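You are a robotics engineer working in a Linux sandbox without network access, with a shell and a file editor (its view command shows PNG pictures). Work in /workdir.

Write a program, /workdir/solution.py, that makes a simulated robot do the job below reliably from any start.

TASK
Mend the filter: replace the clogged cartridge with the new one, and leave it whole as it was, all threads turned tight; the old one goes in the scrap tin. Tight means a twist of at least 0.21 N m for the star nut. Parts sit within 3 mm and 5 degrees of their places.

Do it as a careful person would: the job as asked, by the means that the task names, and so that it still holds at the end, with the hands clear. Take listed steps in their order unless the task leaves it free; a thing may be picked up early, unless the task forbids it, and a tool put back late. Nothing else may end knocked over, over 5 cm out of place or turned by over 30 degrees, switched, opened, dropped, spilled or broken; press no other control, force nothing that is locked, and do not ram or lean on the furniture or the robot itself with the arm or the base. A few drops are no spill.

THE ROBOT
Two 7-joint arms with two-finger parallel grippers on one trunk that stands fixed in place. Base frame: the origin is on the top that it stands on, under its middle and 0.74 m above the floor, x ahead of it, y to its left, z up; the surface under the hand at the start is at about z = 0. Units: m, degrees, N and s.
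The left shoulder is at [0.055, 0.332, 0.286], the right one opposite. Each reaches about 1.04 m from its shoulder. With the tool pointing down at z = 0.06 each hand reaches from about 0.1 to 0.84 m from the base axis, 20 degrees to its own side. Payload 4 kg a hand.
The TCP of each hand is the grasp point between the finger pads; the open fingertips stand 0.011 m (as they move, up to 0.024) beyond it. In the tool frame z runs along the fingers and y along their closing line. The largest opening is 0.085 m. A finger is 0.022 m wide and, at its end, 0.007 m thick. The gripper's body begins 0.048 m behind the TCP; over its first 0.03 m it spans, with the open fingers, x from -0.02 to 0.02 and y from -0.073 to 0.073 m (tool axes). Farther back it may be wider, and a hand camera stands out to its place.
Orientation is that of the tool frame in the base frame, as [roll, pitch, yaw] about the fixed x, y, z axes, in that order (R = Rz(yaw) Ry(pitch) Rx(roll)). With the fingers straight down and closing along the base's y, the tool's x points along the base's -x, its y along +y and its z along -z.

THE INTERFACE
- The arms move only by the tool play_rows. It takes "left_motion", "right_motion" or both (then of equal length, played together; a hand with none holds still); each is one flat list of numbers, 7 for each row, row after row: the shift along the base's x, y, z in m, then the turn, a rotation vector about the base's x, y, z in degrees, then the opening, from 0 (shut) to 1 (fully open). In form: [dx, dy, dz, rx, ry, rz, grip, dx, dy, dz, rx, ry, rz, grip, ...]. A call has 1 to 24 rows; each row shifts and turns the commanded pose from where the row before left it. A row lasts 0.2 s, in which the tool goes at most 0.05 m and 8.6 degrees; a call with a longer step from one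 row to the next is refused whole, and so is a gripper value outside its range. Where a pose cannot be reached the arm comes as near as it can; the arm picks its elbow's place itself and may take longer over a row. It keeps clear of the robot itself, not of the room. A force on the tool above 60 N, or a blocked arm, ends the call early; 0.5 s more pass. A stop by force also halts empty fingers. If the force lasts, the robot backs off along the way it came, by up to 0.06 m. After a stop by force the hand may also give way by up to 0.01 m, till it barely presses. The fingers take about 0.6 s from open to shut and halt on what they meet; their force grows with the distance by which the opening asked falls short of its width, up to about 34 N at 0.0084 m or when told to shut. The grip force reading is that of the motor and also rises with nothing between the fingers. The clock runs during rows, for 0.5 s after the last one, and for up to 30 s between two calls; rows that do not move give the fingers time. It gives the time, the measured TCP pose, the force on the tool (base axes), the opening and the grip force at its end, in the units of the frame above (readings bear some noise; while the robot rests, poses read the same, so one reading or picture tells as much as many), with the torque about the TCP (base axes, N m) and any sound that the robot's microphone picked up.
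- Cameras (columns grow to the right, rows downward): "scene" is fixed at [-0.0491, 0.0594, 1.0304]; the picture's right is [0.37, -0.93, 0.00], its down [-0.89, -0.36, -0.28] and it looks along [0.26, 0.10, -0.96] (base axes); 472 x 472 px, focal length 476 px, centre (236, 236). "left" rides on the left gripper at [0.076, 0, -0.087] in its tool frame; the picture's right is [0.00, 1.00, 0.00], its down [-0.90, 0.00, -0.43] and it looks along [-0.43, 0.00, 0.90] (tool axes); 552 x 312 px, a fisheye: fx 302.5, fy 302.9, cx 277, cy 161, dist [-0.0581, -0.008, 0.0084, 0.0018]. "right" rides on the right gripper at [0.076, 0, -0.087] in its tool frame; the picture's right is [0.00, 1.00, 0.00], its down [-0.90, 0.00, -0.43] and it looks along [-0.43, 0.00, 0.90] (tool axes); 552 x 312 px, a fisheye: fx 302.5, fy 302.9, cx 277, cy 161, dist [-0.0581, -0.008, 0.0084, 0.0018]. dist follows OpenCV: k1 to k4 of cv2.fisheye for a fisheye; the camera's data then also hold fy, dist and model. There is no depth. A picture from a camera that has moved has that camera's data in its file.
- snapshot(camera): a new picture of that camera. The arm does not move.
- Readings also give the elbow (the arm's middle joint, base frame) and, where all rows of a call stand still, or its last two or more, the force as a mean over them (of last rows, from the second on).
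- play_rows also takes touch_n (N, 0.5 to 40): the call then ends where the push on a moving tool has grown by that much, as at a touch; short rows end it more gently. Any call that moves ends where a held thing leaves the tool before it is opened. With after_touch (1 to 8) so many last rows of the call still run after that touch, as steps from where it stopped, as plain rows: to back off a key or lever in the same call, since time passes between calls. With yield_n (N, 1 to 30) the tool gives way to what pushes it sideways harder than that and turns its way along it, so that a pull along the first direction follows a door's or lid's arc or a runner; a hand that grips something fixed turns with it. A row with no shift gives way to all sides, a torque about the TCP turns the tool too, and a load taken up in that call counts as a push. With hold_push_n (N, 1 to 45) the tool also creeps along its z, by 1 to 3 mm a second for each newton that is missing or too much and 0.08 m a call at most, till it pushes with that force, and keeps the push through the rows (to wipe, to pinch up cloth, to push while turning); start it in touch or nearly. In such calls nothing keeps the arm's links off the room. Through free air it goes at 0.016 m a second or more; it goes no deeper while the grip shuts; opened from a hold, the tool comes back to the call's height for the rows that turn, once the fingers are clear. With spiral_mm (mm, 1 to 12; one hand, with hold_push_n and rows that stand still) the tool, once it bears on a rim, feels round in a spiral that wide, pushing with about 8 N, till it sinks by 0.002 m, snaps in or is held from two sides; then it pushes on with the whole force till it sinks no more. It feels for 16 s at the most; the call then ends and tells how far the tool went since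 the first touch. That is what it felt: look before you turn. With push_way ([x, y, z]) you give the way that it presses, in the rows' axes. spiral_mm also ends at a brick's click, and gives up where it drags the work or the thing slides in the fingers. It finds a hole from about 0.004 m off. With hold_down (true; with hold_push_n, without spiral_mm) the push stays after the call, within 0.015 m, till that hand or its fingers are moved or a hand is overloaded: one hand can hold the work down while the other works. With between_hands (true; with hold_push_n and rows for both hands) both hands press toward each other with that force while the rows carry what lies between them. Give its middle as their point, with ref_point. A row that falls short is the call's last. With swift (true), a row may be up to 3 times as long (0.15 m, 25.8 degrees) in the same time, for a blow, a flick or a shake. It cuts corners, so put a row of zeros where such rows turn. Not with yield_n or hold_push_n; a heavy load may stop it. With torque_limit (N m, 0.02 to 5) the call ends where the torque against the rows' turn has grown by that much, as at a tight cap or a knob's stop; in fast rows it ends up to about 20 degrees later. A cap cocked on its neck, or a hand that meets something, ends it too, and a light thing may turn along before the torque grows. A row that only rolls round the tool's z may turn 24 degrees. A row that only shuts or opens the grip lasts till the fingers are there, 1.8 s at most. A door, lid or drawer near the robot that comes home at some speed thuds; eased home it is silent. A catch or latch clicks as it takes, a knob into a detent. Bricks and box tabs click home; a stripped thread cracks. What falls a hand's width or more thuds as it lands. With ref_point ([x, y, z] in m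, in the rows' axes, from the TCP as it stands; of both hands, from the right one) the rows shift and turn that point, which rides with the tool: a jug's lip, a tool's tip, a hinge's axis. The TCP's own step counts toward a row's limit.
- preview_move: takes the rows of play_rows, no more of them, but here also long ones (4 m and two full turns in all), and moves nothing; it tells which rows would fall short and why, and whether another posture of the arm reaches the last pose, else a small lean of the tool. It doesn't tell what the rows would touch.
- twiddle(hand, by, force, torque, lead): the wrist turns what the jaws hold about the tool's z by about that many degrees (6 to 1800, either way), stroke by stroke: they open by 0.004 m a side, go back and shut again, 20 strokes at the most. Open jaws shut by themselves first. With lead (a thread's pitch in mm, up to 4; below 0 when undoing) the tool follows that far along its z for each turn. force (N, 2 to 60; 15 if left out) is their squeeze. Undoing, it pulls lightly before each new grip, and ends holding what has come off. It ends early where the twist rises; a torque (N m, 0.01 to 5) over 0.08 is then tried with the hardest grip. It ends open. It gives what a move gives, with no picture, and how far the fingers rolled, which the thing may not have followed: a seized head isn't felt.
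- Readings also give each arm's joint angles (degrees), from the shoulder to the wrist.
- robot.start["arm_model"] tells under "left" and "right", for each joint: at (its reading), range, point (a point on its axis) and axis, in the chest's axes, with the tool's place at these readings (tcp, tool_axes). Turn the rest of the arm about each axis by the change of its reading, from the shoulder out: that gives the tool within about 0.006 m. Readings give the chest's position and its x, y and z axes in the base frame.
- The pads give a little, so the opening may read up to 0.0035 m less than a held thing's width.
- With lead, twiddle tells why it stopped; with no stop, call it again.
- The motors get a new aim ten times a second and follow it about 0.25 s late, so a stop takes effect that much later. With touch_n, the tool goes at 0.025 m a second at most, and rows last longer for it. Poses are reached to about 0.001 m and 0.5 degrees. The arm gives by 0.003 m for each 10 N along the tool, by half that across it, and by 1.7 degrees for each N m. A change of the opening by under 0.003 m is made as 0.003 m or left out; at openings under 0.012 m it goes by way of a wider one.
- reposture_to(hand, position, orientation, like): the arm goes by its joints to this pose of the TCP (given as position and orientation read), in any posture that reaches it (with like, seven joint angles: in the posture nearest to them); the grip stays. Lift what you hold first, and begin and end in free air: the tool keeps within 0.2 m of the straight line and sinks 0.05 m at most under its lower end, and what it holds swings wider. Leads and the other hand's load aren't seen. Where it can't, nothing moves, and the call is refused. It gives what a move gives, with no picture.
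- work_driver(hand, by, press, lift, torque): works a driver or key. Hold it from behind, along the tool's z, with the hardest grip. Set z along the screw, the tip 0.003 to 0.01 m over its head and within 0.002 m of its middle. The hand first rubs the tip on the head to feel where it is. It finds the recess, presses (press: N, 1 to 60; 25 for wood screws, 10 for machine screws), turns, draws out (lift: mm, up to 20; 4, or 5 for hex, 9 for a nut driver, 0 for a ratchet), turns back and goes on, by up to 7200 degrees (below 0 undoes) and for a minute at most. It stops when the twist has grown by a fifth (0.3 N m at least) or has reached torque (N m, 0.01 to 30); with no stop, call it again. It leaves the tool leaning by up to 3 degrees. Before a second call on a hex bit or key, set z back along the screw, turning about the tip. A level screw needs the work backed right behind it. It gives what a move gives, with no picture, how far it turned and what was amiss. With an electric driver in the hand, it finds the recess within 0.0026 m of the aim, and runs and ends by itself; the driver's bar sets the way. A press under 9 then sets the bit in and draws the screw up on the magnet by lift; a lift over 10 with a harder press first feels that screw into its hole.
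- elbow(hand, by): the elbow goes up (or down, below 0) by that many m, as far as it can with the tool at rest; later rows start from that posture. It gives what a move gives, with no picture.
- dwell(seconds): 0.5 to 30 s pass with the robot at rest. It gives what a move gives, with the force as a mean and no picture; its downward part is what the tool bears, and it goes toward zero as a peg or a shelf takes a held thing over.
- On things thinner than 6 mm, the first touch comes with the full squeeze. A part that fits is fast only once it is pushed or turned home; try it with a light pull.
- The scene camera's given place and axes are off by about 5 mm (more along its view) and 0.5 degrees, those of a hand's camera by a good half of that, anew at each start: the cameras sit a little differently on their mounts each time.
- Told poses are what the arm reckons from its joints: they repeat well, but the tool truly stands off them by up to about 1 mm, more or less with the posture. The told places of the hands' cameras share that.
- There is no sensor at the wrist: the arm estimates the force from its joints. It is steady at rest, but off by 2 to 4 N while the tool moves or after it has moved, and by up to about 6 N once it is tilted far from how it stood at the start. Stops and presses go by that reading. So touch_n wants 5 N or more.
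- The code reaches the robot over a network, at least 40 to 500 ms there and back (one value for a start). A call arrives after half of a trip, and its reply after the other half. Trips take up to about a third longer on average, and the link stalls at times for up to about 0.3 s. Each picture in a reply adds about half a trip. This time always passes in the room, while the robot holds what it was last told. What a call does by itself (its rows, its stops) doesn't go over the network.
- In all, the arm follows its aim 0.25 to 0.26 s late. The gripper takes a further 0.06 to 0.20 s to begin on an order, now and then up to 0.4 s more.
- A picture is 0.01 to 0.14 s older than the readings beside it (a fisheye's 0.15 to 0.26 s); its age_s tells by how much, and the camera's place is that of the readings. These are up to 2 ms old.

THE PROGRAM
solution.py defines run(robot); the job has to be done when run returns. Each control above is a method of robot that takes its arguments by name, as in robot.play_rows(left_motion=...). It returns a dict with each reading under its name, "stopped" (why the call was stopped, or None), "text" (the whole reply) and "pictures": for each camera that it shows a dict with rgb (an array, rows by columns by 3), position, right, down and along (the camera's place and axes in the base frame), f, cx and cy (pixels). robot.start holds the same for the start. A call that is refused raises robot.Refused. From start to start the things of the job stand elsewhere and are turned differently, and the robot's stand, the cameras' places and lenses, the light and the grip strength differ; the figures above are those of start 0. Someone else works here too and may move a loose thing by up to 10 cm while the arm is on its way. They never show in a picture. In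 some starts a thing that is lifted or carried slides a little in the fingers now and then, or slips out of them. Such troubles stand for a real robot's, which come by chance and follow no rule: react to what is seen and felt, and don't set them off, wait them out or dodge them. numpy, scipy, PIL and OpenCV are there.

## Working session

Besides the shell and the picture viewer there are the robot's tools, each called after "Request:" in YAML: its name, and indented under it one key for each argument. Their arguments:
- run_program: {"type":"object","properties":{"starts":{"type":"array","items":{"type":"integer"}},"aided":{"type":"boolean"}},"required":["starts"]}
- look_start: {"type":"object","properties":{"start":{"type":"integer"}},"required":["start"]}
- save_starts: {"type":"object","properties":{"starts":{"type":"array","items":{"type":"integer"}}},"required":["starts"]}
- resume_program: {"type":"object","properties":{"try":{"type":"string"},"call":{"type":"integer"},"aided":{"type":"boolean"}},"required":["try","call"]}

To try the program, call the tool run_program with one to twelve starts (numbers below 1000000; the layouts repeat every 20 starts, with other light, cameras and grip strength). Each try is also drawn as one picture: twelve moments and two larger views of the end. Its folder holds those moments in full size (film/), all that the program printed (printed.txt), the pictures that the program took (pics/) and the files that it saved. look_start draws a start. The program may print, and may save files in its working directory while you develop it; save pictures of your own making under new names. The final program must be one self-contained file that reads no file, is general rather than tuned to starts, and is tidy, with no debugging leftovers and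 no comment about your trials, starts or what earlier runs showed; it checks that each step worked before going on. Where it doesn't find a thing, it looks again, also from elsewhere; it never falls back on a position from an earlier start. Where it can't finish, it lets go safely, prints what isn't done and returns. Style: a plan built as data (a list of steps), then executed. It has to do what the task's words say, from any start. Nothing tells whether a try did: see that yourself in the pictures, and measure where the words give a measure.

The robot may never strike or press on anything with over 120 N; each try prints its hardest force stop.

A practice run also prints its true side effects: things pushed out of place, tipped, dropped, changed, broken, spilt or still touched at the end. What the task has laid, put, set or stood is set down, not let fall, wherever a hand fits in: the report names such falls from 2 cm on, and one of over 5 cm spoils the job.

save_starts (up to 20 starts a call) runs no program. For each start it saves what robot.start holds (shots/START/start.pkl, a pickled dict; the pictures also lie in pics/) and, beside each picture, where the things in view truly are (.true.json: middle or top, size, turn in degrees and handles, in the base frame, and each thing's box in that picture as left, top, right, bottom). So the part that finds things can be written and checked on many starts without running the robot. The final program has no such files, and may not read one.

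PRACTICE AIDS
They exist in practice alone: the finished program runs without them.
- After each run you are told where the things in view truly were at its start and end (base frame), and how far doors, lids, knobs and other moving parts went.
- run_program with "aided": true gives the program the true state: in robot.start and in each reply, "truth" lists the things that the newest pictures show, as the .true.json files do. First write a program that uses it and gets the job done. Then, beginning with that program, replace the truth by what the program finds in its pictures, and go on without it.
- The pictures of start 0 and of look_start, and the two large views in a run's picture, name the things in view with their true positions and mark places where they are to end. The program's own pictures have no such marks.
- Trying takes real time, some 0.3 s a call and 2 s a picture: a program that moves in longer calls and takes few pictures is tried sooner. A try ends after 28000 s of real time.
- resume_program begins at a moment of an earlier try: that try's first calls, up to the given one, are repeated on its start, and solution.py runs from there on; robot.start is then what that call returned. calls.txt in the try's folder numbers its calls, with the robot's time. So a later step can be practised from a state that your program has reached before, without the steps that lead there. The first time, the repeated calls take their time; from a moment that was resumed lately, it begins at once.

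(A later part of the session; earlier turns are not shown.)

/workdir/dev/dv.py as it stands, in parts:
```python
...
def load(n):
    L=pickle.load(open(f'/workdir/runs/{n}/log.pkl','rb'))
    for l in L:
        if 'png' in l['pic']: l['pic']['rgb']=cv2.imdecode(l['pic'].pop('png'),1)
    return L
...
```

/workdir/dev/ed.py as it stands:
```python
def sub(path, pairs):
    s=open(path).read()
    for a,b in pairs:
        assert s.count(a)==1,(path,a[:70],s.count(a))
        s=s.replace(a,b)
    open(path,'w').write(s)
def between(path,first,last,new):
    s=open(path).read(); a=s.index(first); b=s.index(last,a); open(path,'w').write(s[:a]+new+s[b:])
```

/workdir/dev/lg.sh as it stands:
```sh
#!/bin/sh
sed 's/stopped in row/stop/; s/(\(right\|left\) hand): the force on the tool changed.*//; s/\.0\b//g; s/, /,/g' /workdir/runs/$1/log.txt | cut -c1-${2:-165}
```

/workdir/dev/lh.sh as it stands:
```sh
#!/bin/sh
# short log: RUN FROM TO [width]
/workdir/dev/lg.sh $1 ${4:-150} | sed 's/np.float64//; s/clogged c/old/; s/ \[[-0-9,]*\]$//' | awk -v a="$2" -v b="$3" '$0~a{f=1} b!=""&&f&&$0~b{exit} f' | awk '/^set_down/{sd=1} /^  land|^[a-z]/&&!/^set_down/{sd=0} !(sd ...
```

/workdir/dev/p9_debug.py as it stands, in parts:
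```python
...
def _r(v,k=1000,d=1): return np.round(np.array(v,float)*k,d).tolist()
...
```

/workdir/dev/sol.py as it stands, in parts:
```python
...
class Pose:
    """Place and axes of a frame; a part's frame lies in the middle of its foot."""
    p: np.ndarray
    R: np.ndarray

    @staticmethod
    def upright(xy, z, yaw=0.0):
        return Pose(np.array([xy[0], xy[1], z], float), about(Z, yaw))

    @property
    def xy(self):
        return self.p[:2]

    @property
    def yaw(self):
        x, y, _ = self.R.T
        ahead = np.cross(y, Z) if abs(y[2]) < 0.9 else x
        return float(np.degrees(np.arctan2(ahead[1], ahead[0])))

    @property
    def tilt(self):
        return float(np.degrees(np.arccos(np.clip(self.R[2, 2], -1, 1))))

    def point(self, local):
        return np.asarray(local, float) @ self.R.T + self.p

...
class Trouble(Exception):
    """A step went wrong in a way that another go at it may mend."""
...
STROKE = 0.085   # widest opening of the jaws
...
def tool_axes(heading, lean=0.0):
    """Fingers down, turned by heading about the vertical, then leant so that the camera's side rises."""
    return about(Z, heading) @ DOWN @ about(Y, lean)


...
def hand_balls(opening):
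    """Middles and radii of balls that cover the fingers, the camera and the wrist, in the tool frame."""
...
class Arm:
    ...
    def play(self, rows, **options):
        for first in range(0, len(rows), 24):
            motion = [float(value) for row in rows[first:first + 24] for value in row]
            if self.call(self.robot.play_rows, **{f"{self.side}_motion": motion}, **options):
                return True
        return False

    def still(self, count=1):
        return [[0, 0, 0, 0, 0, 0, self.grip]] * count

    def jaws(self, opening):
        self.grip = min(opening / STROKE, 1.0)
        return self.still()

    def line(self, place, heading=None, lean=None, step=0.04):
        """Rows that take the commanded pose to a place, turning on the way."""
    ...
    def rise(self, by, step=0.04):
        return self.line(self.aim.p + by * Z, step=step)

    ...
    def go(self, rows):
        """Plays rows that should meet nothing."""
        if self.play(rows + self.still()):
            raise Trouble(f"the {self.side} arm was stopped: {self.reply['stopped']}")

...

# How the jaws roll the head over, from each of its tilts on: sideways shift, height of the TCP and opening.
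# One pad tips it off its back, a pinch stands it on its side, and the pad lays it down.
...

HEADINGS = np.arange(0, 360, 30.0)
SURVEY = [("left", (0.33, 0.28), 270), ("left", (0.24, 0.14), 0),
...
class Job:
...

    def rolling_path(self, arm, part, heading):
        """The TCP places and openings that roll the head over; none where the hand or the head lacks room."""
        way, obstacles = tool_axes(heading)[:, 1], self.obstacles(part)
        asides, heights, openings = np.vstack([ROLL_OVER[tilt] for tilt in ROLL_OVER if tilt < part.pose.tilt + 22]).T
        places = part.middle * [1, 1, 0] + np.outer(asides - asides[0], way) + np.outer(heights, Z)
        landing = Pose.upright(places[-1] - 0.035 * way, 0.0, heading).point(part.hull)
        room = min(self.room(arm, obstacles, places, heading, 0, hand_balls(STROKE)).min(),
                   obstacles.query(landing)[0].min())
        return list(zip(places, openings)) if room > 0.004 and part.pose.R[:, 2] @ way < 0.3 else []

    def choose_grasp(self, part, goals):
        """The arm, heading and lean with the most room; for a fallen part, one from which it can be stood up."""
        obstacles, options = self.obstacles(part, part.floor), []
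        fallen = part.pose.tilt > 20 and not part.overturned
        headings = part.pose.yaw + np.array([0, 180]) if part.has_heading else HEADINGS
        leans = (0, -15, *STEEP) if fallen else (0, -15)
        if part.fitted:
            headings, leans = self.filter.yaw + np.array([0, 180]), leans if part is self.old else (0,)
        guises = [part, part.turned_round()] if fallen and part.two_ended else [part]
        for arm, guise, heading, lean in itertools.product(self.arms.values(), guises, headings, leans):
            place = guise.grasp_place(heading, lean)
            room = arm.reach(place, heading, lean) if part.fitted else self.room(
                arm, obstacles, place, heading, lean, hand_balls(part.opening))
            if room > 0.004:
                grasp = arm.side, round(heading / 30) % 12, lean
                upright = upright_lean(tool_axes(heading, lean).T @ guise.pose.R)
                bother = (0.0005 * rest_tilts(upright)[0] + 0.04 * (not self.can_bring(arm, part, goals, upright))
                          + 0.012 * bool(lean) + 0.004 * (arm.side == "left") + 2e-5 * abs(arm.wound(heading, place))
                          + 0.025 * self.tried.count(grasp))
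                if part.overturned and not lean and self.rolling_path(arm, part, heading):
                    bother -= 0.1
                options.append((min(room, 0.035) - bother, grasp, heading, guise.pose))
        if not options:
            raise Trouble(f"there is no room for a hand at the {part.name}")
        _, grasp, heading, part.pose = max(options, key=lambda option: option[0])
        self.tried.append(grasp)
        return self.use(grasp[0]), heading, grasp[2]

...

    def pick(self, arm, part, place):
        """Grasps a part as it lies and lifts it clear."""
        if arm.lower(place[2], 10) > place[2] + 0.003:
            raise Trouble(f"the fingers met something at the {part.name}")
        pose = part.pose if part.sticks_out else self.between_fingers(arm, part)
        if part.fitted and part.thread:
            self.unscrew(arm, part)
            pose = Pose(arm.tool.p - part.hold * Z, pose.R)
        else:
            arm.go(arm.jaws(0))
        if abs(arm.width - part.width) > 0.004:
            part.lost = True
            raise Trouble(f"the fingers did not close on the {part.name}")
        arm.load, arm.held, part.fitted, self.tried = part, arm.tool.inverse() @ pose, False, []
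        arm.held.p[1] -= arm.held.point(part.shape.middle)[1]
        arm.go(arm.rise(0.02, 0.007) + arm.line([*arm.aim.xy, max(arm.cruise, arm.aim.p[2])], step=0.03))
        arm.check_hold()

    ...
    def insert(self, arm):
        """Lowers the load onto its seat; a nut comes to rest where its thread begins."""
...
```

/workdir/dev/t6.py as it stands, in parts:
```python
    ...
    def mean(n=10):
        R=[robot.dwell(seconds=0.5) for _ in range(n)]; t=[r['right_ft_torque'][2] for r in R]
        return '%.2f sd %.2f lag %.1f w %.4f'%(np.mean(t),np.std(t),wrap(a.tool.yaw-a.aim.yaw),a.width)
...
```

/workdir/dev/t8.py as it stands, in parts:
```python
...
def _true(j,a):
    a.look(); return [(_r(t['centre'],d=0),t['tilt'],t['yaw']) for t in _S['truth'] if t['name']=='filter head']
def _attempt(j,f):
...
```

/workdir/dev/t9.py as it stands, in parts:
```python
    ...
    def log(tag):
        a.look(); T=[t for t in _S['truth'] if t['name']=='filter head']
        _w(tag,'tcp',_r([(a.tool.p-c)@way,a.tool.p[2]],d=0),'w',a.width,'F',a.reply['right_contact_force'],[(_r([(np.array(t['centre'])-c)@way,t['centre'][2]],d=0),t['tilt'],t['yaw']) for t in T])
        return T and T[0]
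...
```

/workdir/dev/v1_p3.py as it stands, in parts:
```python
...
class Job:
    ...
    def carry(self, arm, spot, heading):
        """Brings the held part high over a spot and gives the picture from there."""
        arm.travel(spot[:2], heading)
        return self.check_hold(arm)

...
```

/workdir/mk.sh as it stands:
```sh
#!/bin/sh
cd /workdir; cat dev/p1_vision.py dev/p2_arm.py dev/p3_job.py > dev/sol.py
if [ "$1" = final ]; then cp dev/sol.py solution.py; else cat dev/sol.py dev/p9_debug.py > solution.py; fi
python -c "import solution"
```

```bash
cd /workdir; dev/lg.sh 033_start126; cat runs/033_start126/printed.txt
```

```text
free_hands [] #0 0s
take ['head'] #3 539s
hunt ['head'] #3 539s
  examine[6] [503,-512,19] 0.78 [503,-512,18] err [-0,-1,-1] tilt 180/180 yaw -0
  grasp right 65 0
  sight[7] head 1 [0.81] 0.81 [502,-513,18] err [-1,-2,-1] tilt 180/180 yaw 0.2
roll_over ['right'] #38 636s
TROUBLE #43 646s the fingers met something at the head
     last: ('right',[482,-503,69],[-1.5,-0.5,9.5],[-31,39,-14,101,12,42,-104],'stop 2 
free_hands [] #43 646s
take ['head'] #46 653s
hunt ['head'] #46 653s
  examine[14] [491,-505,21] 0.72 [491,-505,21] err [1,-1,1] tilt 136/136 yaw 0.3
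  grasp right 65 0
  sight[15] head 1 [0.72] 0.72 [490,-507,21] err [0,-3,1] tilt 136/136 yaw 0.3
roll_over ['right'] #80 740s
hunt ['head'] #87 755s
  examine[22] [523,-521,18] 0.80 [523,-520,18] err [-1,-0,-1] tilt 180/180 yaw 0.3
  grasp right 65 0
  sight[23] head 1 [0.82] 0.82 [523,-521,18] err [-1,-1,-1] tilt 180/180 yaw 0.3
TROUBLE #119 841s the right hand met something on its way
     last: ('right',[528,-522,108],[-17.7,5.6,38.1],[-34,36,-18,98,15,40,-105],'','')
free_hands [] #119 841s
take ['head'] #121 845s
  grasp right 65 0
  sight[24] head 1 [0.82] 0.82 [523,-521,18] err [-1,-1,-1] tilt 180/180 yaw 0.5
TROUBLE #128 854s the right hand met something on its way
     last: ('right',[528,-523,107],[-11.7,3.9,33.1],[-33,37,-16,97,14,42,-104],'','')
free_hands [] #128 854s
take ['head'] #130 858s
  grasp right -115 0
  sight[25] head 1 [0.84] 0.84 [524,-521,18] err [-0,-1,-1] tilt 180/180 yaw 0.5
TROUBLE #145 881s the fingers met something at the head
     last: ('right',[525,-520,68],[-0.3,-0.3,0.6],[-50,53,-48,92,45,57,52],'stop 3 
FAILED
END 145 calls 880.8 s; cpu 63 elbow y,z 0.338 0.5141 q1 68.2
```

View /workdir/runs/033_start126/film.png

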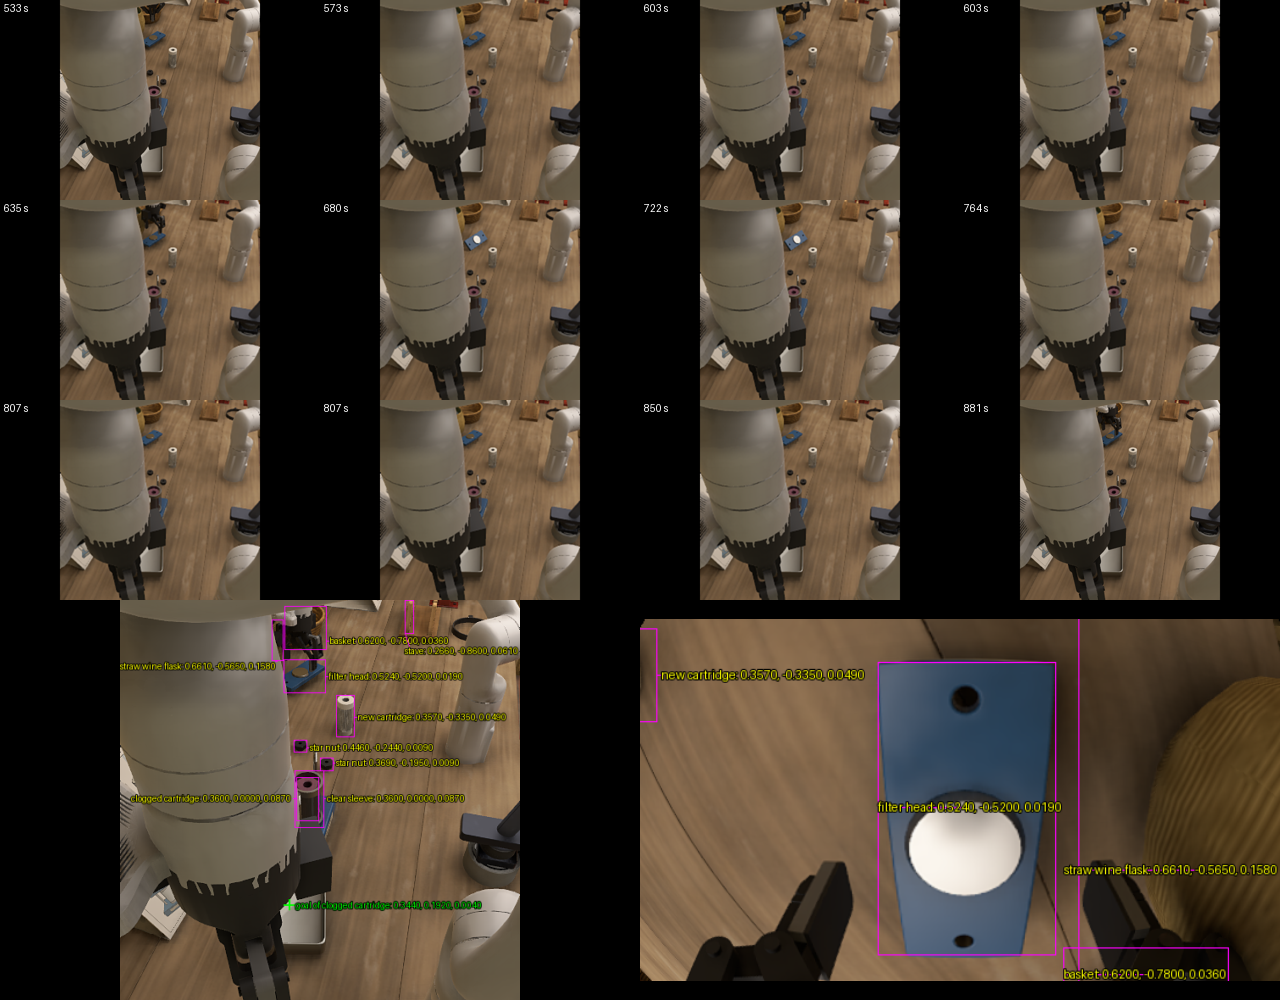

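```bash
cd /workdir; grep -n "last:" runs/033_start126/log.txt | cut -c1-400; echo; cat dev/t9.py; echo; cat runs/032_start126/log.txt | cut -c1-260 | tail -40; sed -n 36,48p runs/033_start126/calls.txt | cut -c1-200
```

```text
9:     last: ('right', [482.0, -503.0, 69.0], [-1.5, -0.5, 9.5], [-31.0, 39.0, -14.0, 101.0, 12.0, 42.0, -104.0], 'stopped in row 2 (right hand): the force on the tool changed', '')
22:     last: ('right', [528.0, -522.0, 108.0], [-17.7, 5.6, 38.1], [-34.0, 36.0, -18.0, 98.0, 15.0, 40.0, -105.0], '', '')
28:     last: ('right', [528.0, -523.0, 107.0], [-11.7, 3.9, 33.1], [-33.0, 37.0, -16.0, 97.0, 14.0, 42.0, -104.0], '', '')
34:     last: ('right', [525.0, -520.0, 68.0], [-0.3, -0.3, 0.6], [-50.0, 53.0, -48.0, 92.0, 45.0, 57.0, 52.0], 'stopped in row 3 (right hand): the force on the tool changed', '')



import json,zlib,base64
def _restore(j):
    s=json.loads(zlib.decompress(base64.b64decode(STATE))); j.filter=Pose(*map(np.array,s['filter'])); j.wood=np.array(s['wood'])
    for k,m in s['mount'].items(): j.arms[k].mount=np.array(m)
    for t,(p,R,f,l) in zip(j.things,s['things']): t.pose=Pose(np.array(p),np.array(R)); t.fitted=f; t.lost=l
def _run(robot):
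    j=Job(robot); _restore(j); a=j.arms['right']; c=np.array([0.503,-0.511,0]); h=65; way=tool_axes(h)[:,1]
    def log(tag):
        a.look(); T=[t for t in _S['truth'] if t['name']=='filter head']
        _w(tag,'tcp',_r([(a.tool.p-c)@way,a.tool.p[2]],d=0),'w',a.width,'F',a.reply['right_contact_force'],[(_r([(np.array(t['centre'])-c)@way,t['centre'][2]],d=0),t['tilt'],t['yaw']) for t in T])
        return T and T[0]
    def to(s,z,**k):
        a.play(a.line(c+s*way+z*Z,step=0.005)+a.still(),**k); return log('to')
    a.go(a.jaws(STROKE)); a.travel(c[:2],h); a.move(c+0.06*Z); a.centre(c[:2])
    exec(SCRIPT,{**globals(),**locals()})

to tcp [-2.0, 23.0] w 0.0852 F [-0.3, -1.3, -1.6] [([0.0, 19.0], 180, -115.0)]
to tcp [10.0, 24.0] w 0.0852 F [0.0, -1.1, -1.2] [([0.0, 19.0], 180, -115.0)]
to tcp [18.0, 32.0] w 0.0852 F [0.4, -2.2, -1.6] [([5.0, 20.0], 171, -115.0)]
to tcp [29.0, 39.0] w 0.0852 F [0.6, -1.3, -1.0] [([22.0, 20.0], 136, -117.0)]
to tcp [39.0, 45.0] w 0.0852 F [-0.1, -1.4, -1.1] [([22.0, 20.0], 136, -117.0)]
to tcp [48.0, 45.0] w 0.0852 F [0.7, -0.7, -0.6] [([27.0, 20.0], 136, -116.0)]
to tcp [58.0, 45.0] w 0.0852 F [0.4, -0.9, -0.9] [([37.0, 20.0], 136, -115.0)]
to tcp [35.0, 53.0] w 0.0852 F [0.5, -1.7, -0.5] [([37.0, 20.0], 136, -115.0)]
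jaws tcp [35.0, 53.0] w 0.0604 F [0.4, -1.7, -0.6] [([37.0, 20.0], 136, -115.0)]
jaws tcp [35.0, 53.0] w 0.0451 F [0.5, -1.7, -0.6] [([37.0, 20.0], 136, -115.0)]
jaws tcp [35.0, 53.0] w 0.0404 F [0.2, -1.7, -0.4] [([37.0, 20.0], 136, -115.0)]
jaws tcp [34.0, 57.0] w 0.0324 F [-0.4, -0.6, 7.4] [([38.0, 22.0], 132, -115.0)]
jaws tcp [35.0, 61.0] w 0.0288 F [-2.4, 0.1, 15.6] [([38.0, 24.0], 128, -115.0)]
to tcp [36.0, 66.0] w 0.0252 F [-2.5, 0.6, 9.1] [([37.0, 26.0], 120, -115.0)]
to tcp [35.0, 72.0] w 0.0168 F [-1.0, -1.3, 6.2] [([25.0, 31.0], 90, -115.0)]
to tcp [34.0, 71.0] w 0.0168 F [-6.7, 1.8, 30.9] [([25.0, 31.0], 90, -115.0)]
open tcp [34.0, 71.0] w 0.0604 F [0.5, -0.7, 0.2] [([25.0, 31.0], 90, -115.0)]
open tcp [34.0, 71.0] w 0.0852 F [0.5, -0.8, 0.3] [([25.0, 31.0], 90, -115.0)]
to tcp [35.0, 61.0] w 0.0852 F [0.2, -0.9, -0.1] [([25.0, 31.0], 90, -115.0)]
to tcp [65.0, 61.0] w 0.0852 F [1.3, -1.1, -0.4] [([25.0, 31.0], 90, -115.0)]
to tcp [75.0, 61.0] w 0.0852 F [0.6, -0.9, -1.1] [([28.0, 32.0], 83, -115.0)]
to tcp [85.0, 62.0] w 0.0852 F [0.3, 0.2, -0.9] [([43.0, 33.0], 58, -115.0)]
to tcp [95.0, 61.0] w 0.0852 F [-0.2, -0.3, -1.3] [([49.0, 32.0], 47, -115.0)]
to tcp [95.0, 150.0] w 0.0852 F [-1.0, -1.3, -2.4] [([58.0, 19.0], 0, -117.0)]
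END 56 calls 603.9 s; cpu 1 elbow y,z 0.338 0.5021 q1 59.1
36 95.2 s play_rows
37 96.4 s play_rows
38 102.0 s play_rows
39 104.3 s play_rows
40 104.7 s snapshot
41 106.4 s play_rows
42 106.7 s snapshot
43 110.4 s play_rows
44 110.6 s snapshot
45 114.3 s play_rows
46 114.6 s snapshot
47 118.3 s play_rows
48 118.5 s snapshot
```

```bash
cd /workdir; ./mk.sh; cat > tmp/x1.py <<'E'
SCRIPT='''
along=tool_axes(h)[:,0]
def at(l,s,z,w,tag='at',**k):
    rows=a.line(c+l*along+s*way+z*Z,step=0.005); g0=a.grip; a.jaws(w)
    for i,r in enumerate(rows): r[6]=g0+(a.grip-g0)*(i+1)/len(rows)
    a.play(rows+a.still(),**k); return log(tag)
def mid():
    t=log('mid'); return (np.array(t['centre'])-c)@way,t['tilt']
for rep in range(3):
    s0,tilt=mid()
    if tilt>160:
        at(0,s0,0.07,STROKE); at(0,s0,0.023,STROKE); at(0,s0+0.012,0.023,STROKE); at(0,s0+0.03,0.04,STROKE)
        s0+=0.022
    at(0,s0,0.055,STROKE)
    at(0.038,s0,0.055,STROKE)
    at(0.038,s0-0.003,0.055,0.045)
    if rep==0:
        at(0.038,s0-0.003,0.06,0.03); at(0.038,s0-0.003,0.066,0.018); at(0.038,s0-0.003,0.07,0.0)
    else:
        at(0.038,s0-0.003,0.072,0.0)
    d=1 if rep==2 else -1
    at(0.038,s0-0.003+d*0.02,0.068,0.04,'sweep'); at(0.038,s0-0.003+d*0.07,0.061,STROKE,'sweep'); at(0.038,s0-0.003+d*0.07,0.1,STROKE,'up')
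    if rep<2:
        s1,tilt=mid()
        if tilt>160:
            at(0,s1,0.1,STROKE); at(0,s1,0.04,STROKE); a.go(a.jaws(0)); at(0,s1,0.06,0); at(0,0.02,0.06,0); at(0,0.02,0.04,0); at(0,0.02,0.04,STROKE); at(0,0.02,0.1,STROKE)
        else:
            at(0,s1,0.1,STROKE); at(0,s1,0.045,STROKE); at(0,0.06,0.045,STROKE); at(0,0.04,0.1,STROKE)
'''
E
(cat dev/sol.py dev/p9_debug.py tmp/st126.py tmp/x1.py dev/t9.py) > solution.py; sed -i 's/    exec(SCRIPT,{\*\*globals(),\*\*locals()})/    a.move(c+0.06*Z); exec(SCRIPT,{**globals(),**locals()})/' solution.py; python -c "import solution"
```

```text
(no output)
```

```bash
cd /workdir; python - <<'E'
s=open('tmp/x1.py').read()
s=s.replace("for rep in range(3):","""def carry(s1,s2):
    a.go(a.line(c+s1*way+0.07*Z)); a.go(a.line(c+s1*way+0.04*Z,step=0.01)); a.go(a.jaws(0)); a.go(a.rise(0.01)); a.go(a.line(c+s2*way+0.05*Z,step=0.01)); a.go(a.rise(-0.01,0.005)); a.go(a.jaws(STROKE))
carry(0,0.05); c+=0.05*way
for rep in range(3):""")
s=s.replace("at(0,s1,0.1,STROKE); at(0,s1,0.04,STROKE); a.go(a.jaws(0)); at(0,s1,0.06,0); at(0,0.02,0.06,0); at(0,0.02,0.04,0); at(0,0.02,0.04,STROKE); at(0,0.02,0.1,STROKE)","a.go(a.line(c+s1*way+0.1*Z)); carry(s1,0)")
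s=s.replace("at(0,s1,0.1,STROKE); at(0,s1,0.045,STROKE); at(0,0.06,0.045,STROKE); at(0,0.04,0.1,STROKE)","a.go(a.line(c+s1*way+0.1*Z)); a.go(a.line(c+s1*way+0.045*Z,step=0.01)); a.go(a.line(c+0.04*way+0.045*Z,step=0.005)); a.go(a.line(c+0.03*way+0.06*Z))")
s=s.replace("        s0+=0.022\n","        s0+=0.022\n").replace("    at(0,s0,0.055,STROKE)\n    at(0.038","    at(0.038")
s=s.replace("at(0,s0,0.07,STROKE); at(0,s0,0.023,STROKE); at(0,s0+0.012,0.023,STROKE); at(0,s0+0.03,0.04,STROKE)","a.go(a.line(c+s0*way+0.07*Z)); a.go(a.line(c+s0*way+0.023*Z,step=0.01)); a.go(a.line(c+(s0+0.012)*way+0.023*Z,step=0.005)); at(0,s0+0.03,0.04,STROKE); a.go(a.line(c+(s0+0.022)*way+0.055*Z,step=0.005))")
open('tmp/x1.py','w').write(s)
E
(cat dev/sol.py dev/p9_debug.py tmp/st126.py tmp/x1.py dev/t9.py) > solution.py;  python -c "import solution"
```

```text
(no output)
```

Request:
resume_program:
  try: "030_start126"
  call: 204
  aided: true

```text
start 126: the program ran to its end; ended at 633 s after 71 calls; force stops 0; side effects: none; picture: runs/034_start126/film.png
truly, at the start (base frame, m): new cartridge middle [0.357, -0.335, 0.049], turned 169.0 degrees; clear sleeve middle [0.36, 0.0, 0.087], turned -90.0 degrees; filter head middle [0.36, 0.0, 0.155], turned -90.0 degrees; star nut middle [0.36, 0.058, 0.163], turned -90.0 degrees; star nut middle [0.36, -0.058, 0.163], turned -90.0 degrees; clogged cartridge middle [0.36, 0.0, 0.087], turned -90.0 degrees; flt scrap top [0.344, 0.192, 0.004], turned -77.0 degrees; scrap tin middle [0.344, 0.192, 0.02], turned -77.0 degrees
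truly, at the end (base frame, m): new cartridge middle [0.357, -0.335, 0.049], turned 169.0 degrees; clear sleeve middle [0.36, 0.0, 0.087], turned -90.0 degrees; filter head middle [0.359, -0.44, 0.019], turned -115.0 degrees; star nut middle [0.446, -0.244, 0.009], turned -56.0 degrees; star nut middle [0.369, -0.195, 0.009], turned -29.0 degrees; clogged cartridge middle [0.36, 0.0, 0.087], turned -90.0 degrees; flt scrap top [0.344, 0.192, 0.004], turned -77.0 degrees; straw wine flask middle [0.642, -0.56, 0.158], turned 120.0 degrees; stave middle [0.266, -0.86, 0.061], turned -90.0 degrees; stave middle [0.194, -0.86, 0.061], turned -90.0 degrees; basket middle [0.62, -0.78, 0.036], turned 90.0 degrees; stave middle [0.266, -0.894, 0.061], turned -90.0 degrees; stave middle [0.194, -0.894, 0.061], turned -90.0 degrees
```

```bash
cd /workdir; dev/lg.sh $(ls runs | tail -1)
```

```text
mid tcp [-1,41] w 0.0852 F [-0.5,-0.2,-0.9] [([-1,19],180,-115)]
at tcp [28,40] w 0.0852 F [-0.7,-0.9,-1.2] [([22,20],136,-113)]
at tcp [20,56] w 0.0852 F [-0.1,-0.8,-1.3] [([22,20],136,-113)]
at tcp [17,56] w 0.0451 F [-0.1,-0.8,-0.9] [([22,20],136,-113)]
at tcp [17,61] w 0.0304 F [0,-0.4,-0.8] [([23,20],136,-115)]
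   #26 576s r {} [426.2,-517.7,67.3] F [0.8,-0.3,-0.8] Tz -0.15 w 0.0175 stop 3 (right hand): the held thing left the tool; the commanded pose is now the measured on
at tcp [17,67] w 0.0175 F [0.8,-0.3,-0.8] [([27,20],136,-117)]
at tcp [18,70] w 0 F [0.1,-1.1,0.2] [([40,21],148,-115)]
sweep tcp [-2,68] w 0.0404 F [-0.2,-0.1,-1.4] [([48,20],136,-118)]
sweep tcp [-51,61] w 0.0852 F [0.2,-0.2,-1] [([48,20],136,-118)]
up tcp [-51,101] w 0.0852 F [0.7,-0.7,-1.1] [([48,20],136,-118)]
mid tcp [-51,101] w 0.0852 F [0.7,-0.7,-1.1] [([48,20],136,-118)]
mid tcp [30,61] w 0.0852 F [-0.2,-0.2,-0.5] [([48,20],136,-118)]
at tcp [48,54] w 0.0852 F [0.8,-1,-2] [([48,20],136,-118)]
at tcp [45,54] w 0.0451 F [0.9,-1,-2.6] [([48,20],136,-118)]
at tcp [45,74] w 0.0149 F [-0.4,-1.5,1.3] [([52,25],123,-115)]
sweep tcp [25,68] w 0.0404 F [0,-0.9,-2.6] [([49,20],136,-116)]
sweep tcp [-24,61] w 0.0852 F [-0.3,-0.8,-0.3] [([48,20],138,-101)]
up tcp [-25,101] w 0.0852 F [0.7,-1.5,-2.5] [([49,20],136,-101)]
mid tcp [-25,101] w 0.0852 F [0.7,-1.5,-2.5] [([49,20],136,-101)]
mid tcp [30,61] w 0.0852 F [1.2,0.7,-1.1] [([49,20],136,-101)]
at tcp [50,55] w 0.0852 F [-0.7,0.5,-0.3] [([49,20],136,-101)]
at tcp [47,55] w 0.0451 F [0,0.4,-0.6] [([53,20],136,-106)]
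at tcp [48,75] w 0.0144 F [-3.4,0.8,8.3] [([47,29],107,-115)]
sweep tcp [67,67] w 0.04 F [0.1,-1.6,-0.6] [([51,30],101,-115)]
sweep tcp [116,61] w 0.0852 F [0.4,-0.7,-1.4] [([111,19],0,-115)]
up tcp [116,100] w 0.0852 F [0.5,-1.5,-0.9] [([111,19],0,-115)]
END 71 calls 632.4 s; cpu 1 elbow y,z 0.338 0.5021 q1 59.1
```

```bash
cd /workdir; cat > tmp/x1.py <<'E'
SCRIPT='''
along=tool_axes(h)[:,0]
def at(l,s,z,w,tag=None,**k):
    rows=a.line(c+l*along+s*way+z*Z,step=0.005); g0=a.grip; a.jaws(w)
    for i,r in enumerate(rows): r[6]=g0+(a.grip-g0)*(i+1)/len(rows)
    a.play(rows+a.still(),**k); return tag and log(tag)
def mid():
    t=log('mid'); return (np.array(t['centre'])-c)@way,t['tilt'],(np.array(t['centre'])-c)@along
def carry(s1,s2,l=0):
    a.go(a.line(c+l*along+s1*way+0.07*Z)); a.go(a.line(c+l*along+s1*way+0.04*Z,step=0.01)); a.go(a.jaws(0)); a.go(a.rise(0.01)); a.go(a.line(c+s2*way+0.05*Z,step=0.01)); a.go(a.rise(-0.01,0.005)); a.go(a.jaws(STROKE))
carry(0,0.05); c+=0.05*way
for rep,err in enumerate((0,0.004,-0.004,0)):
    s0,tilt,l0=mid()
    if tilt>160:
        if abs(s0)>0.01: carry(s0,0,l0); s0=l0=0
        at(l0,s0,0.023,STROKE); at(l0,s0+0.012,0.023,STROKE); at(l0,s0+0.03,0.04,STROKE); s0+=0.022
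    else: a.go(a.line(c+l0*along+s0*way+0.08*Z))
    s=s0-0.005+err; l=l0+0.038
    at(l,s,0.042,STROKE); at(l,s,0.042,0.045,'half'); at(l,s,0.06,0.0,'shut')
    d=1 if rep==3 else -1
    at(l,s+d*0.015,0.06,0.03); at(l,s+d*0.06,0.06,STROKE,'sweep'); at(l,s+d*0.06,0.09,STROKE)
log('end')
'''
E
(cat dev/sol.py dev/p9_debug.py tmp/st126.py tmp/x1.py dev/t9.py) > solution.py;  python -c "import solution"
```

```text
(no output)
```

Request:
resume_program:
  try: "030_start126"
  call: 204
  aided: true

```text
start 126: the program ran to its end; ended at 562 s after 16 calls; force stops 0; side effects: none; picture: runs/035_start126/film.png
truly, at the start (base frame, m): new cartridge middle [0.357, -0.335, 0.049], turned 169.0 degrees; clear sleeve middle [0.36, 0.0, 0.087], turned -90.0 degrees; filter head middle [0.36, 0.0, 0.155], turned -90.0 degrees; star nut middle [0.36, 0.058, 0.163], turned -90.0 degrees; star nut middle [0.36, -0.058, 0.163], turned -90.0 degrees; clogged cartridge middle [0.36, 0.0, 0.087], turned -90.0 degrees; flt scrap top [0.344, 0.192, 0.004], turned -77.0 degrees; scrap tin middle [0.344, 0.192, 0.02], turned -77.0 degrees
truly, at the end (base frame, m): 
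Traceback (most recent call last):
  File "solution.py", line 1456, in run
    try: _run(_Robot(robot))
         ~~~~^^^^^^^^^^^^^^^
  File "solution.py", line 1501, in _run
    exec(SCRIPT,{**globals(),**locals()})
    ~~~~^^^^^^^^^^^^^^^^^^^^^^^^^^^^^^^^^
  File "<string>", line 13, in <module>
  File "<string>", line 8, in mid
TypeError: list indices must be integers or slices, not str
```

```bash
cd /workdir; dev/lg.sh $(ls runs | tail -1)
```

```text
mid tcp [-1,40] w 0.0852 F [-0.4,-0.1,-0.8] []
Traceback (most recent call last):
  File "solution.py",line 1456,in run
    try: _run(_Robot(robot))
         ~~~~^^^^^^^^^^^^^^^
  File "solution.py",line 1501,in _run
    exec(SCRIPT,{**globals(),**locals()})
    ~~~~^^^^^^^^^^^^^^^^^^^^^^^^^^^^^^^^^
  File "<string>",line 13,in <module>
  File "<string>",line 8,in mid
TypeError: list indices must be integers or slices,not str

END 16 calls 562 s; cpu 0 elbow y,z 0.338 0.5021 q1 59.1
```

View /workdir/runs/035_start126/film.png

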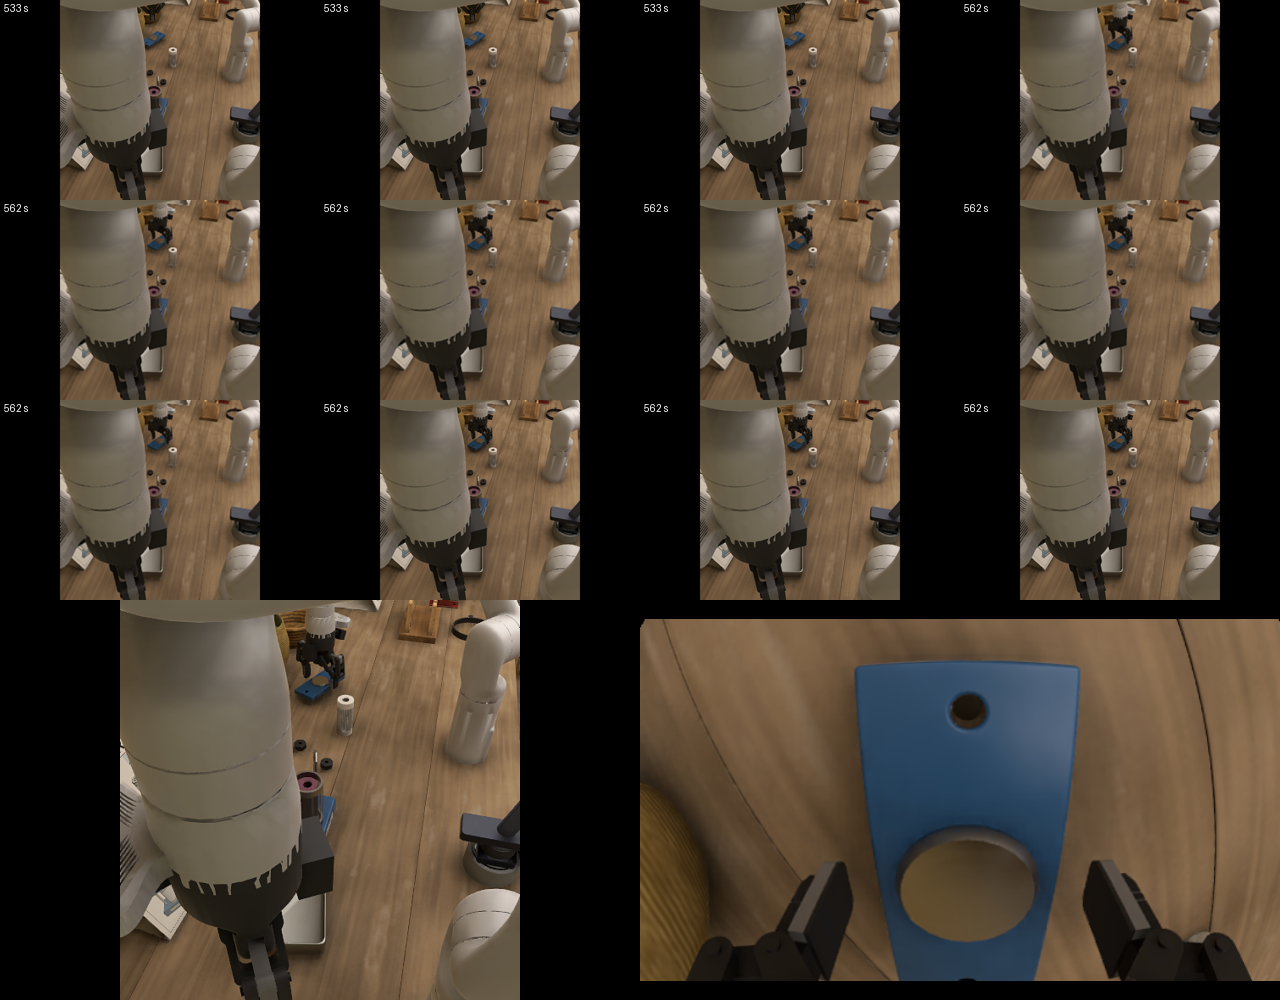

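```bash
cd /workdir; ls runs/035_start126 runs/035_start126/pics | tail -20; python - <<'E'
import sys; sys.path.insert(0,'dev')
from dv import *
L=load('035_start126'); 
for l in L: print(l['pic']['rgb'].mean((0,1)), l['pic']['rgb'].std(), len(l['truth']))
E
```

```text
runs/035_start126:
calls.txt
film
film.png
log.pkl
log.txt
pics
printed.txt
solution.py

runs/035_start126/pics:
245_right.json
245_right.png
262_right.json
262_right.png
[95.95 84.06 70.71] 33.639910054487004 0
```

Request:
resume_program:
  try: "030_start126"
  call: 204
  aided: true

```text
start 126: the program ran to its end; ended at 562 s after 16 calls; force stops 0; side effects: none; picture: runs/036_start126/film.png
truly, at the start (base frame, m): new cartridge middle [0.357, -0.335, 0.049], turned 169.0 degrees; clear sleeve middle [0.36, 0.0, 0.087], turned -90.0 degrees; filter head middle [0.36, 0.0, 0.155], turned -90.0 degrees; star nut middle [0.36, 0.058, 0.163], turned -90.0 degrees; star nut middle [0.36, -0.058, 0.163], turned -90.0 degrees; clogged cartridge middle [0.36, 0.0, 0.087], turned -90.0 degrees; flt scrap top [0.344, 0.192, 0.004], turned -77.0 degrees; scrap tin middle [0.344, 0.192, 0.02], turned -77.0 degrees
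truly, at the end (base frame, m): 
Traceback (most recent call last):
  File "solution.py", line 1456, in run
    try: _run(_Robot(robot))
         ~~~~^^^^^^^^^^^^^^^
  File "solution.py", line 1501, in _run
    exec(SCRIPT,{**globals(),**locals()})
    ~~~~^^^^^^^^^^^^^^^^^^^^^^^^^^^^^^^^^
  File "<string>", line 13, in <module>
  File "<string>", line 8, in mid
TypeError: list indices must be integers or slices, not str
```

```bash
cd /workdir; dev/lg.sh $(ls runs | tail -1)
```

```text
mid tcp [-1,40] w 0.0852 F [-0.4,-0.1,-0.8] []
Traceback (most recent call last):
  File "solution.py",line 1456,in run
    try: _run(_Robot(robot))
         ~~~~^^^^^^^^^^^^^^^
  File "solution.py",line 1501,in _run
    exec(SCRIPT,{**globals(),**locals()})
    ~~~~^^^^^^^^^^^^^^^^^^^^^^^^^^^^^^^^^
  File "<string>",line 13,in <module>
  File "<string>",line 8,in mid
TypeError: list indices must be integers or slices,not str

END 16 calls 562 s; cpu 0 elbow y,z 0.338 0.5021 q1 59.1
```

```bash
cd /workdir; python - <<'E'
import sys; sys.path.insert(0,'dev')
from ed import *
between('dev/p3_job.py','# How the jaws roll the head over','HEADINGS =','''# How the jaws roll the head on from each of its tilts: their place along it, aside and up, and their opening.
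# One pad tips it off its back, a pinch beside its boss stands it on its side, and the pad lays it down.
ROLL_OVER = {180: [(0.0, 0.0, 0.023, STROKE), (0.0, 0.012, 0.023, STROKE), (0.0, 0.03, 0.04, STROKE)],
             136: [(0.038, -0.005, 0.042, STROKE), (0.038, -0.005, 0.042, 0.045), (0.038, -0.005, 0.06, 0.0),
                   (0.038, 0.01, 0.06, 0.03), (0.038, 0.058, 0.06, STROKE)],
             90: [(0.0, 0.0, 0.06, STROKE), (0.0, 0.068, 0.06, STROKE)]}

''')
between('dev/p3_job.py','    def rolling_path(','    def choose_grasp(','''    def rolling_path(self, arm, part, heading):
        """The TCP places and openings that roll the head on; none where the hand or the head lacks room."""
        tilt, obstacles = min(ROLL_OVER, key=lambda rest: abs(rest - part.pose.tilt)), self.obstacles(part)
        frame, path = Pose.upright(part.middle, 0.0, heading), np.array(ROLL_OVER[tilt])
        places = frame.point(path[:, :3])
        room = min(self.room(arm, obstacles, places, heading, 0, hand_balls(STROKE)).min(),
                   obstacles.query(frame.point(part.hull + 0.06 * Y))[0].min())
        needed = 0.03 if tilt == 180 else 0.004   # on its back it can still be carried to a roomier spot
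        return list(zip(places, path[:, 3])) if room > needed and part.pose.R[:, 2] @ frame.R[:, 1] < 0.3 else []

''')
between('dev/p3_job.py','    @staticmethod\n    def roll_over(','    def pick(','''    @staticmethod
    def roll_over(arm, part, path):
        """Goes along the path, the jaws keeping pace with the hand; the part has then to be looked for anew."""
        part.lost = True
        for place, opening in path:
            rows = np.array(arm.line(place, step=0.005))
            rows[:, 6] = np.linspace(arm.grip, opening / STROKE, len(rows) + 1)[1:]
            if arm.play([*rows, *arm.jaws(opening)], touch_n=25):
                raise Trouble(f"the fingers met something at the {part.name}")

''')
s=open('dev/t8.py').read()
s=s.replace("return [(_r(t['centre'],d=0),t['tilt'],t['yaw']) for t in _S['truth']","return [(_r(t['centre'],d=0),t['tilt'],t['yaw']) for t in _S['truth']")
open('dev/t8.py','w').write(s)
E
./mk.sh; (cat dev/sol.py dev/p9_debug.py tmp/st126.py; echo "SEED=1; N=4"; cat dev/t8.py) > solution.py; python -c "import solution"
```

```text
(no output)
```

Request:
resume_program:
  try: "030_start126"
  call: 204
  aided: true

```text
start 126: the program ran to its end; ended at 1028 s after 196 calls; force stops 0; side effects: none; picture: runs/037_start126/film.png
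truly, at the start (base frame, m): new cartridge middle [0.357, -0.335, 0.049], turned 169.0 degrees; clear sleeve middle [0.36, 0.0, 0.087], turned -90.0 degrees; filter head middle [0.36, 0.0, 0.155], turned -90.0 degrees; star nut middle [0.36, 0.058, 0.163], turned -90.0 degrees; star nut middle [0.36, -0.058, 0.163], turned -90.0 degrees; clogged cartridge middle [0.36, 0.0, 0.087], turned -90.0 degrees; flt scrap top [0.344, 0.192, 0.004], turned -77.0 degrees; scrap tin middle [0.344, 0.192, 0.02], turned -77.0 degrees
truly, at the end (base frame, m): new cartridge middle [0.457, -0.229, 0.02], turned 21.0 degrees; clear sleeve middle [0.36, 0.0, 0.087], turned -90.0 degrees; filter head middle [0.32, -0.327, 0.019], turned 89.0 degrees; star nut middle [0.493, -0.227, 0.009], turned -135.0 degrees; star nut middle [0.369, -0.195, 0.009], turned -29.0 degrees; clogged cartridge middle [0.36, 0.0, 0.087], turned -90.0 degrees; flt scrap top [0.344, 0.192, 0.004], turned -77.0 degrees
```

```bash
cd /workdir; dev/lh.sh $(ls runs | tail -1) . ""
```

```text
free_hands [] #0 0s
take ['head'] #3 539s
hunt ['head'] #3 539s
  examine[6] [502,-512,19] 0.79 [503,-512,19] err [-0,-1,-0] tilt 180/180 yaw -0
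  grasp right 65 0
  sight[7] head 1 [0.82] 0.82 [503,-513,19] err [-0,-2,-0] tilt 180/180 yaw -0.2
roll_over ['right'] #38 634s
hunt ['head'] #41 641s
  examine[14] [482,-502,21] 0.72 [482,-502,21] err [1,-1,1] tilt 136/136 yaw 0.3
  grasp right 63 0
  sight[15] head 1 [0.72] 0.72 [482,-503,21] err [1,-2,1] tilt 136/136 yaw 0.4
roll_over ['right'] #76 731s
hunt ['head'] #81 742s
  examine[22] [442,-483,18] 0.80 [442,-484,18] err [-0,-1,-1] tilt 0/0 yaw 0.7
  grasp right 245 0
  sight[23] head 1 [0.81] 0.81 [442,-483,18] err [0,-0,-1] tilt 0/0 yaw 0.5
  sight[24] head 1 [0.77] 0.77 [442,-483,18] err [-0,-0,-1] tilt 0/0 yaw 0.7
  between[25] [0.61] err [-0,-0,-1] tilt 0/0 yaw 0.7
  hold[26] [0.39,0.42,0.43] [0,-0,25] lean 0 err [0,-1,8] tilt 0/0 yaw -0.3
RECOVERED 0
   #123 844s r {} [368.2,-483.4,293] F [0,-1.2,0.1] Tz -0.12 w 0 stop 14 (right hand): the held thing left the tool; the commanded pose is now the mea
TROUBLE #123 844s the head slipped out of the fingers
     last: ('right',[368,-483,293],[0,-1.2,0.1],[-73,12,-56,101,11,72,-11],'stop 14 (right hand): the held thing left the tool','')
LANDED [([371,-485,19],0,168)]
free_hands [] #125 845s
take ['head'] #126 847s
hunt ['head'] #126 847s
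  examine[34] [370,-486,19] 0.79 [371,-486,19] err [-0,-1,-0] tilt 0/0 yaw 0.8
  grasp right 169 0
  sight[35] head 1 [0.82] 0.82 [372,-486,19] err [1,-1,-0] tilt 0/0 yaw 0.8
  sight[36] head 1 [0.79] 0.79 [371,-485,19] err [-0,-0,-0] tilt 0/0 yaw 0.6
  between[37] [0.62] err [-0,-0,-0] tilt 0/0 yaw 0.6
  hold[38] [0.63,0.65,0.65] [0,0,26] lean 0 err [-0,-1,-0] tilt 0/0 yaw 0.6
RECOVERED 1
DROP
TROUBLE #171 958s the head slipped out of the fingers
     last: ('right',[325,-450,137],[-0.7,1.6,-4.7],[-42,71,-24,72,3,117,-21],'','')
LANDED [([320,-327,19],0,89)]
free_hands [] #173 958s
take ['head'] #173 958s
hunt ['head'] #173 958s
  examine[45] [319,-329,18] 0.78 [320,-328,18] err [0,-1,-1] tilt 0/0 yaw 0.1
TROUBLE #194 1015s there is no room for a hand at the head
     last: ('right',[264,-276,185],[1,-1,-1],[-35,-3,-47,134,-2,48,125],'','')
free_hands [] #194 1015s
take ['head'] #196 1028s
TROUBLE #196 1028s there is no room for a hand at the head
     last: ('right',[264,-276,310],[-0.4,-0.9,-1.2],[-38,-17,-37,116,-10,78,140],'','')
free_hands [] #196 1028s
take ['head'] #196 1028s
TROUBLE #196 1028s there is no room for a hand at the head
     last: ('right',[264,-276,310],[-0.4,-0.9,-1.2],[-38,-17,-37,116,-10,78,140],'','')
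free_hands [] #196 1028s
take ['head'] #196 1028s
TROUBLE #196 1028s there is no room for a hand at the head
     last: ('right',[264,-276,310],[-0.4,-0.9,-1.2],[-38,-17,-37,116,-10,78,140],'','')
FAILED
END 196 calls 1028.2 s; cpu 110 elbow y,z 0.338 0.4228 q1 111.3
```

```bash
cd /workdir; cat > tmp/sl1.py <<'E'
import sys,glob,os,pickle; sys.path.insert(0,'/workdir/dev')
import numpy as np
N={'head':'filter head','sleeve':'clear sleeve'}
for f in sorted(glob.glob('/workdir/runs/*/log.pkl')):
    r=f.split('/')[-2]
    if int(r[:3])<8: continue
    try: L=pickle.load(open(f,'rb'))
    except Exception: continue
    prev=None; out=[]
    for i,l in enumerate(L):
        if not l.get('load'):
            prev=None; continue
        n=N.get(l['load'],'star nut' if 'nut' in l['load'] else l['load'])
        T=[t for t in l['truth'] if t['name']==n]
        if T:
            t=min(T,key=lambda t:np.linalg.norm(np.array(t['centre'])-l['p'])); loc=(np.array(t['centre'])-l['p'])@l['R']; kind='T'
        else:
            if not l.get('held'): continue
            h={'filter head':0.0185,'clear sleeve':0.055,'star nut':0.009}.get(n,0.0485)
            loc=l['held'][0]+l['held'][1][:,2]*h; kind='e'
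        if prev is None and l.get('held'):
            h={'filter head':0.0185,'clear sleeve':0.055,'star nut':0.009}.get(n,0.0485)
            prev=l['held'][0]+l['held'][1][:,2]*h
        if prev is not None and np.linalg.norm(loc-prev)>0.0045: out.append(f"{l['load'][:6]}{kind}{np.round((loc-prev)*1000).astype(int).tolist()}")
        prev=loc
    s=[x.split('the ')[1].split(' slipped')[0][:6] for x in open(f.replace('.pkl','.txt')) if x.startswith('TROUBLE') and 'slipped' in x]
    d=sum(x.startswith('DROP') for x in open(f.replace('.pkl','.txt')))
    if out or (s and not d): print(r,' '.join(out).replace(', ',','),'OUT',s,'forced' if d else '')
E
python tmp/sl1.py
```

```text
Traceback (most recent call last):
  File "/workdir/tmp/sl1.py", line 26, in <module>
    s=[x.split('the ')[1].split(' slipped')[0][:6] for x in open(f.replace('.pkl','.txt')) if x.startswith('TROUBLE') and 'slipped' in x]
                                                            ~~~~^^^^^^^^^^^^^^^^^^^^^^^^^^
FileNotFoundError: [Errno 2] No such file or directory: '/workdir/runs/009_start0/log.txt'
```

```bash
cd /workdir; sed -i 's/if int(r\[:3\])<8: continue/if int(r[:3])<8 or not os.path.exists(f.replace(".pkl",".txt")): continue/' tmp/sl1.py; python tmp/sl1.py 2>&1 | cut -c1-220
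```

```text
014_start35  OUT ['sleeve', 'sleeve'] 
017_start43  OUT ['head'] 
017_start44  OUT ['new ca'] 
017_start46 right T[-6,0,0] right T[-1,1,-5] right T[-1,0,-5] right T[-4,1,0] OUT ['right '] 
025_start73 right T[0,-1,-5] OUT [] 
025_start74 headT[-1,-1,6] cloggeT[0,-1,7] OUT ['clogge', 'clogge'] 
025_start76  OUT ['sleeve'] 
026_start81 new caT[3,-1,-3] left se[-21,-1,8] left se[22,0,-9] OUT ['sleeve', 'clogge', 'new ca', 'left s'] forced
026_start83 sleevee[5,0,3] sleevee[0,-2,8] sleevee[0,2,5] sleevee[-10,0,4] OUT ['sleeve', 'new ca', 'sleeve', 'sleeve', 'left s'] forced
026_start94 headT[0,-1,7] OUT ['sleeve'] forced
027_start107 right T[-3,0,4] OUT ['clogge', 'sleeve', 'right '] forced
037_start126 headT[1,0,8] OUT ['head', 'head'] forced
```

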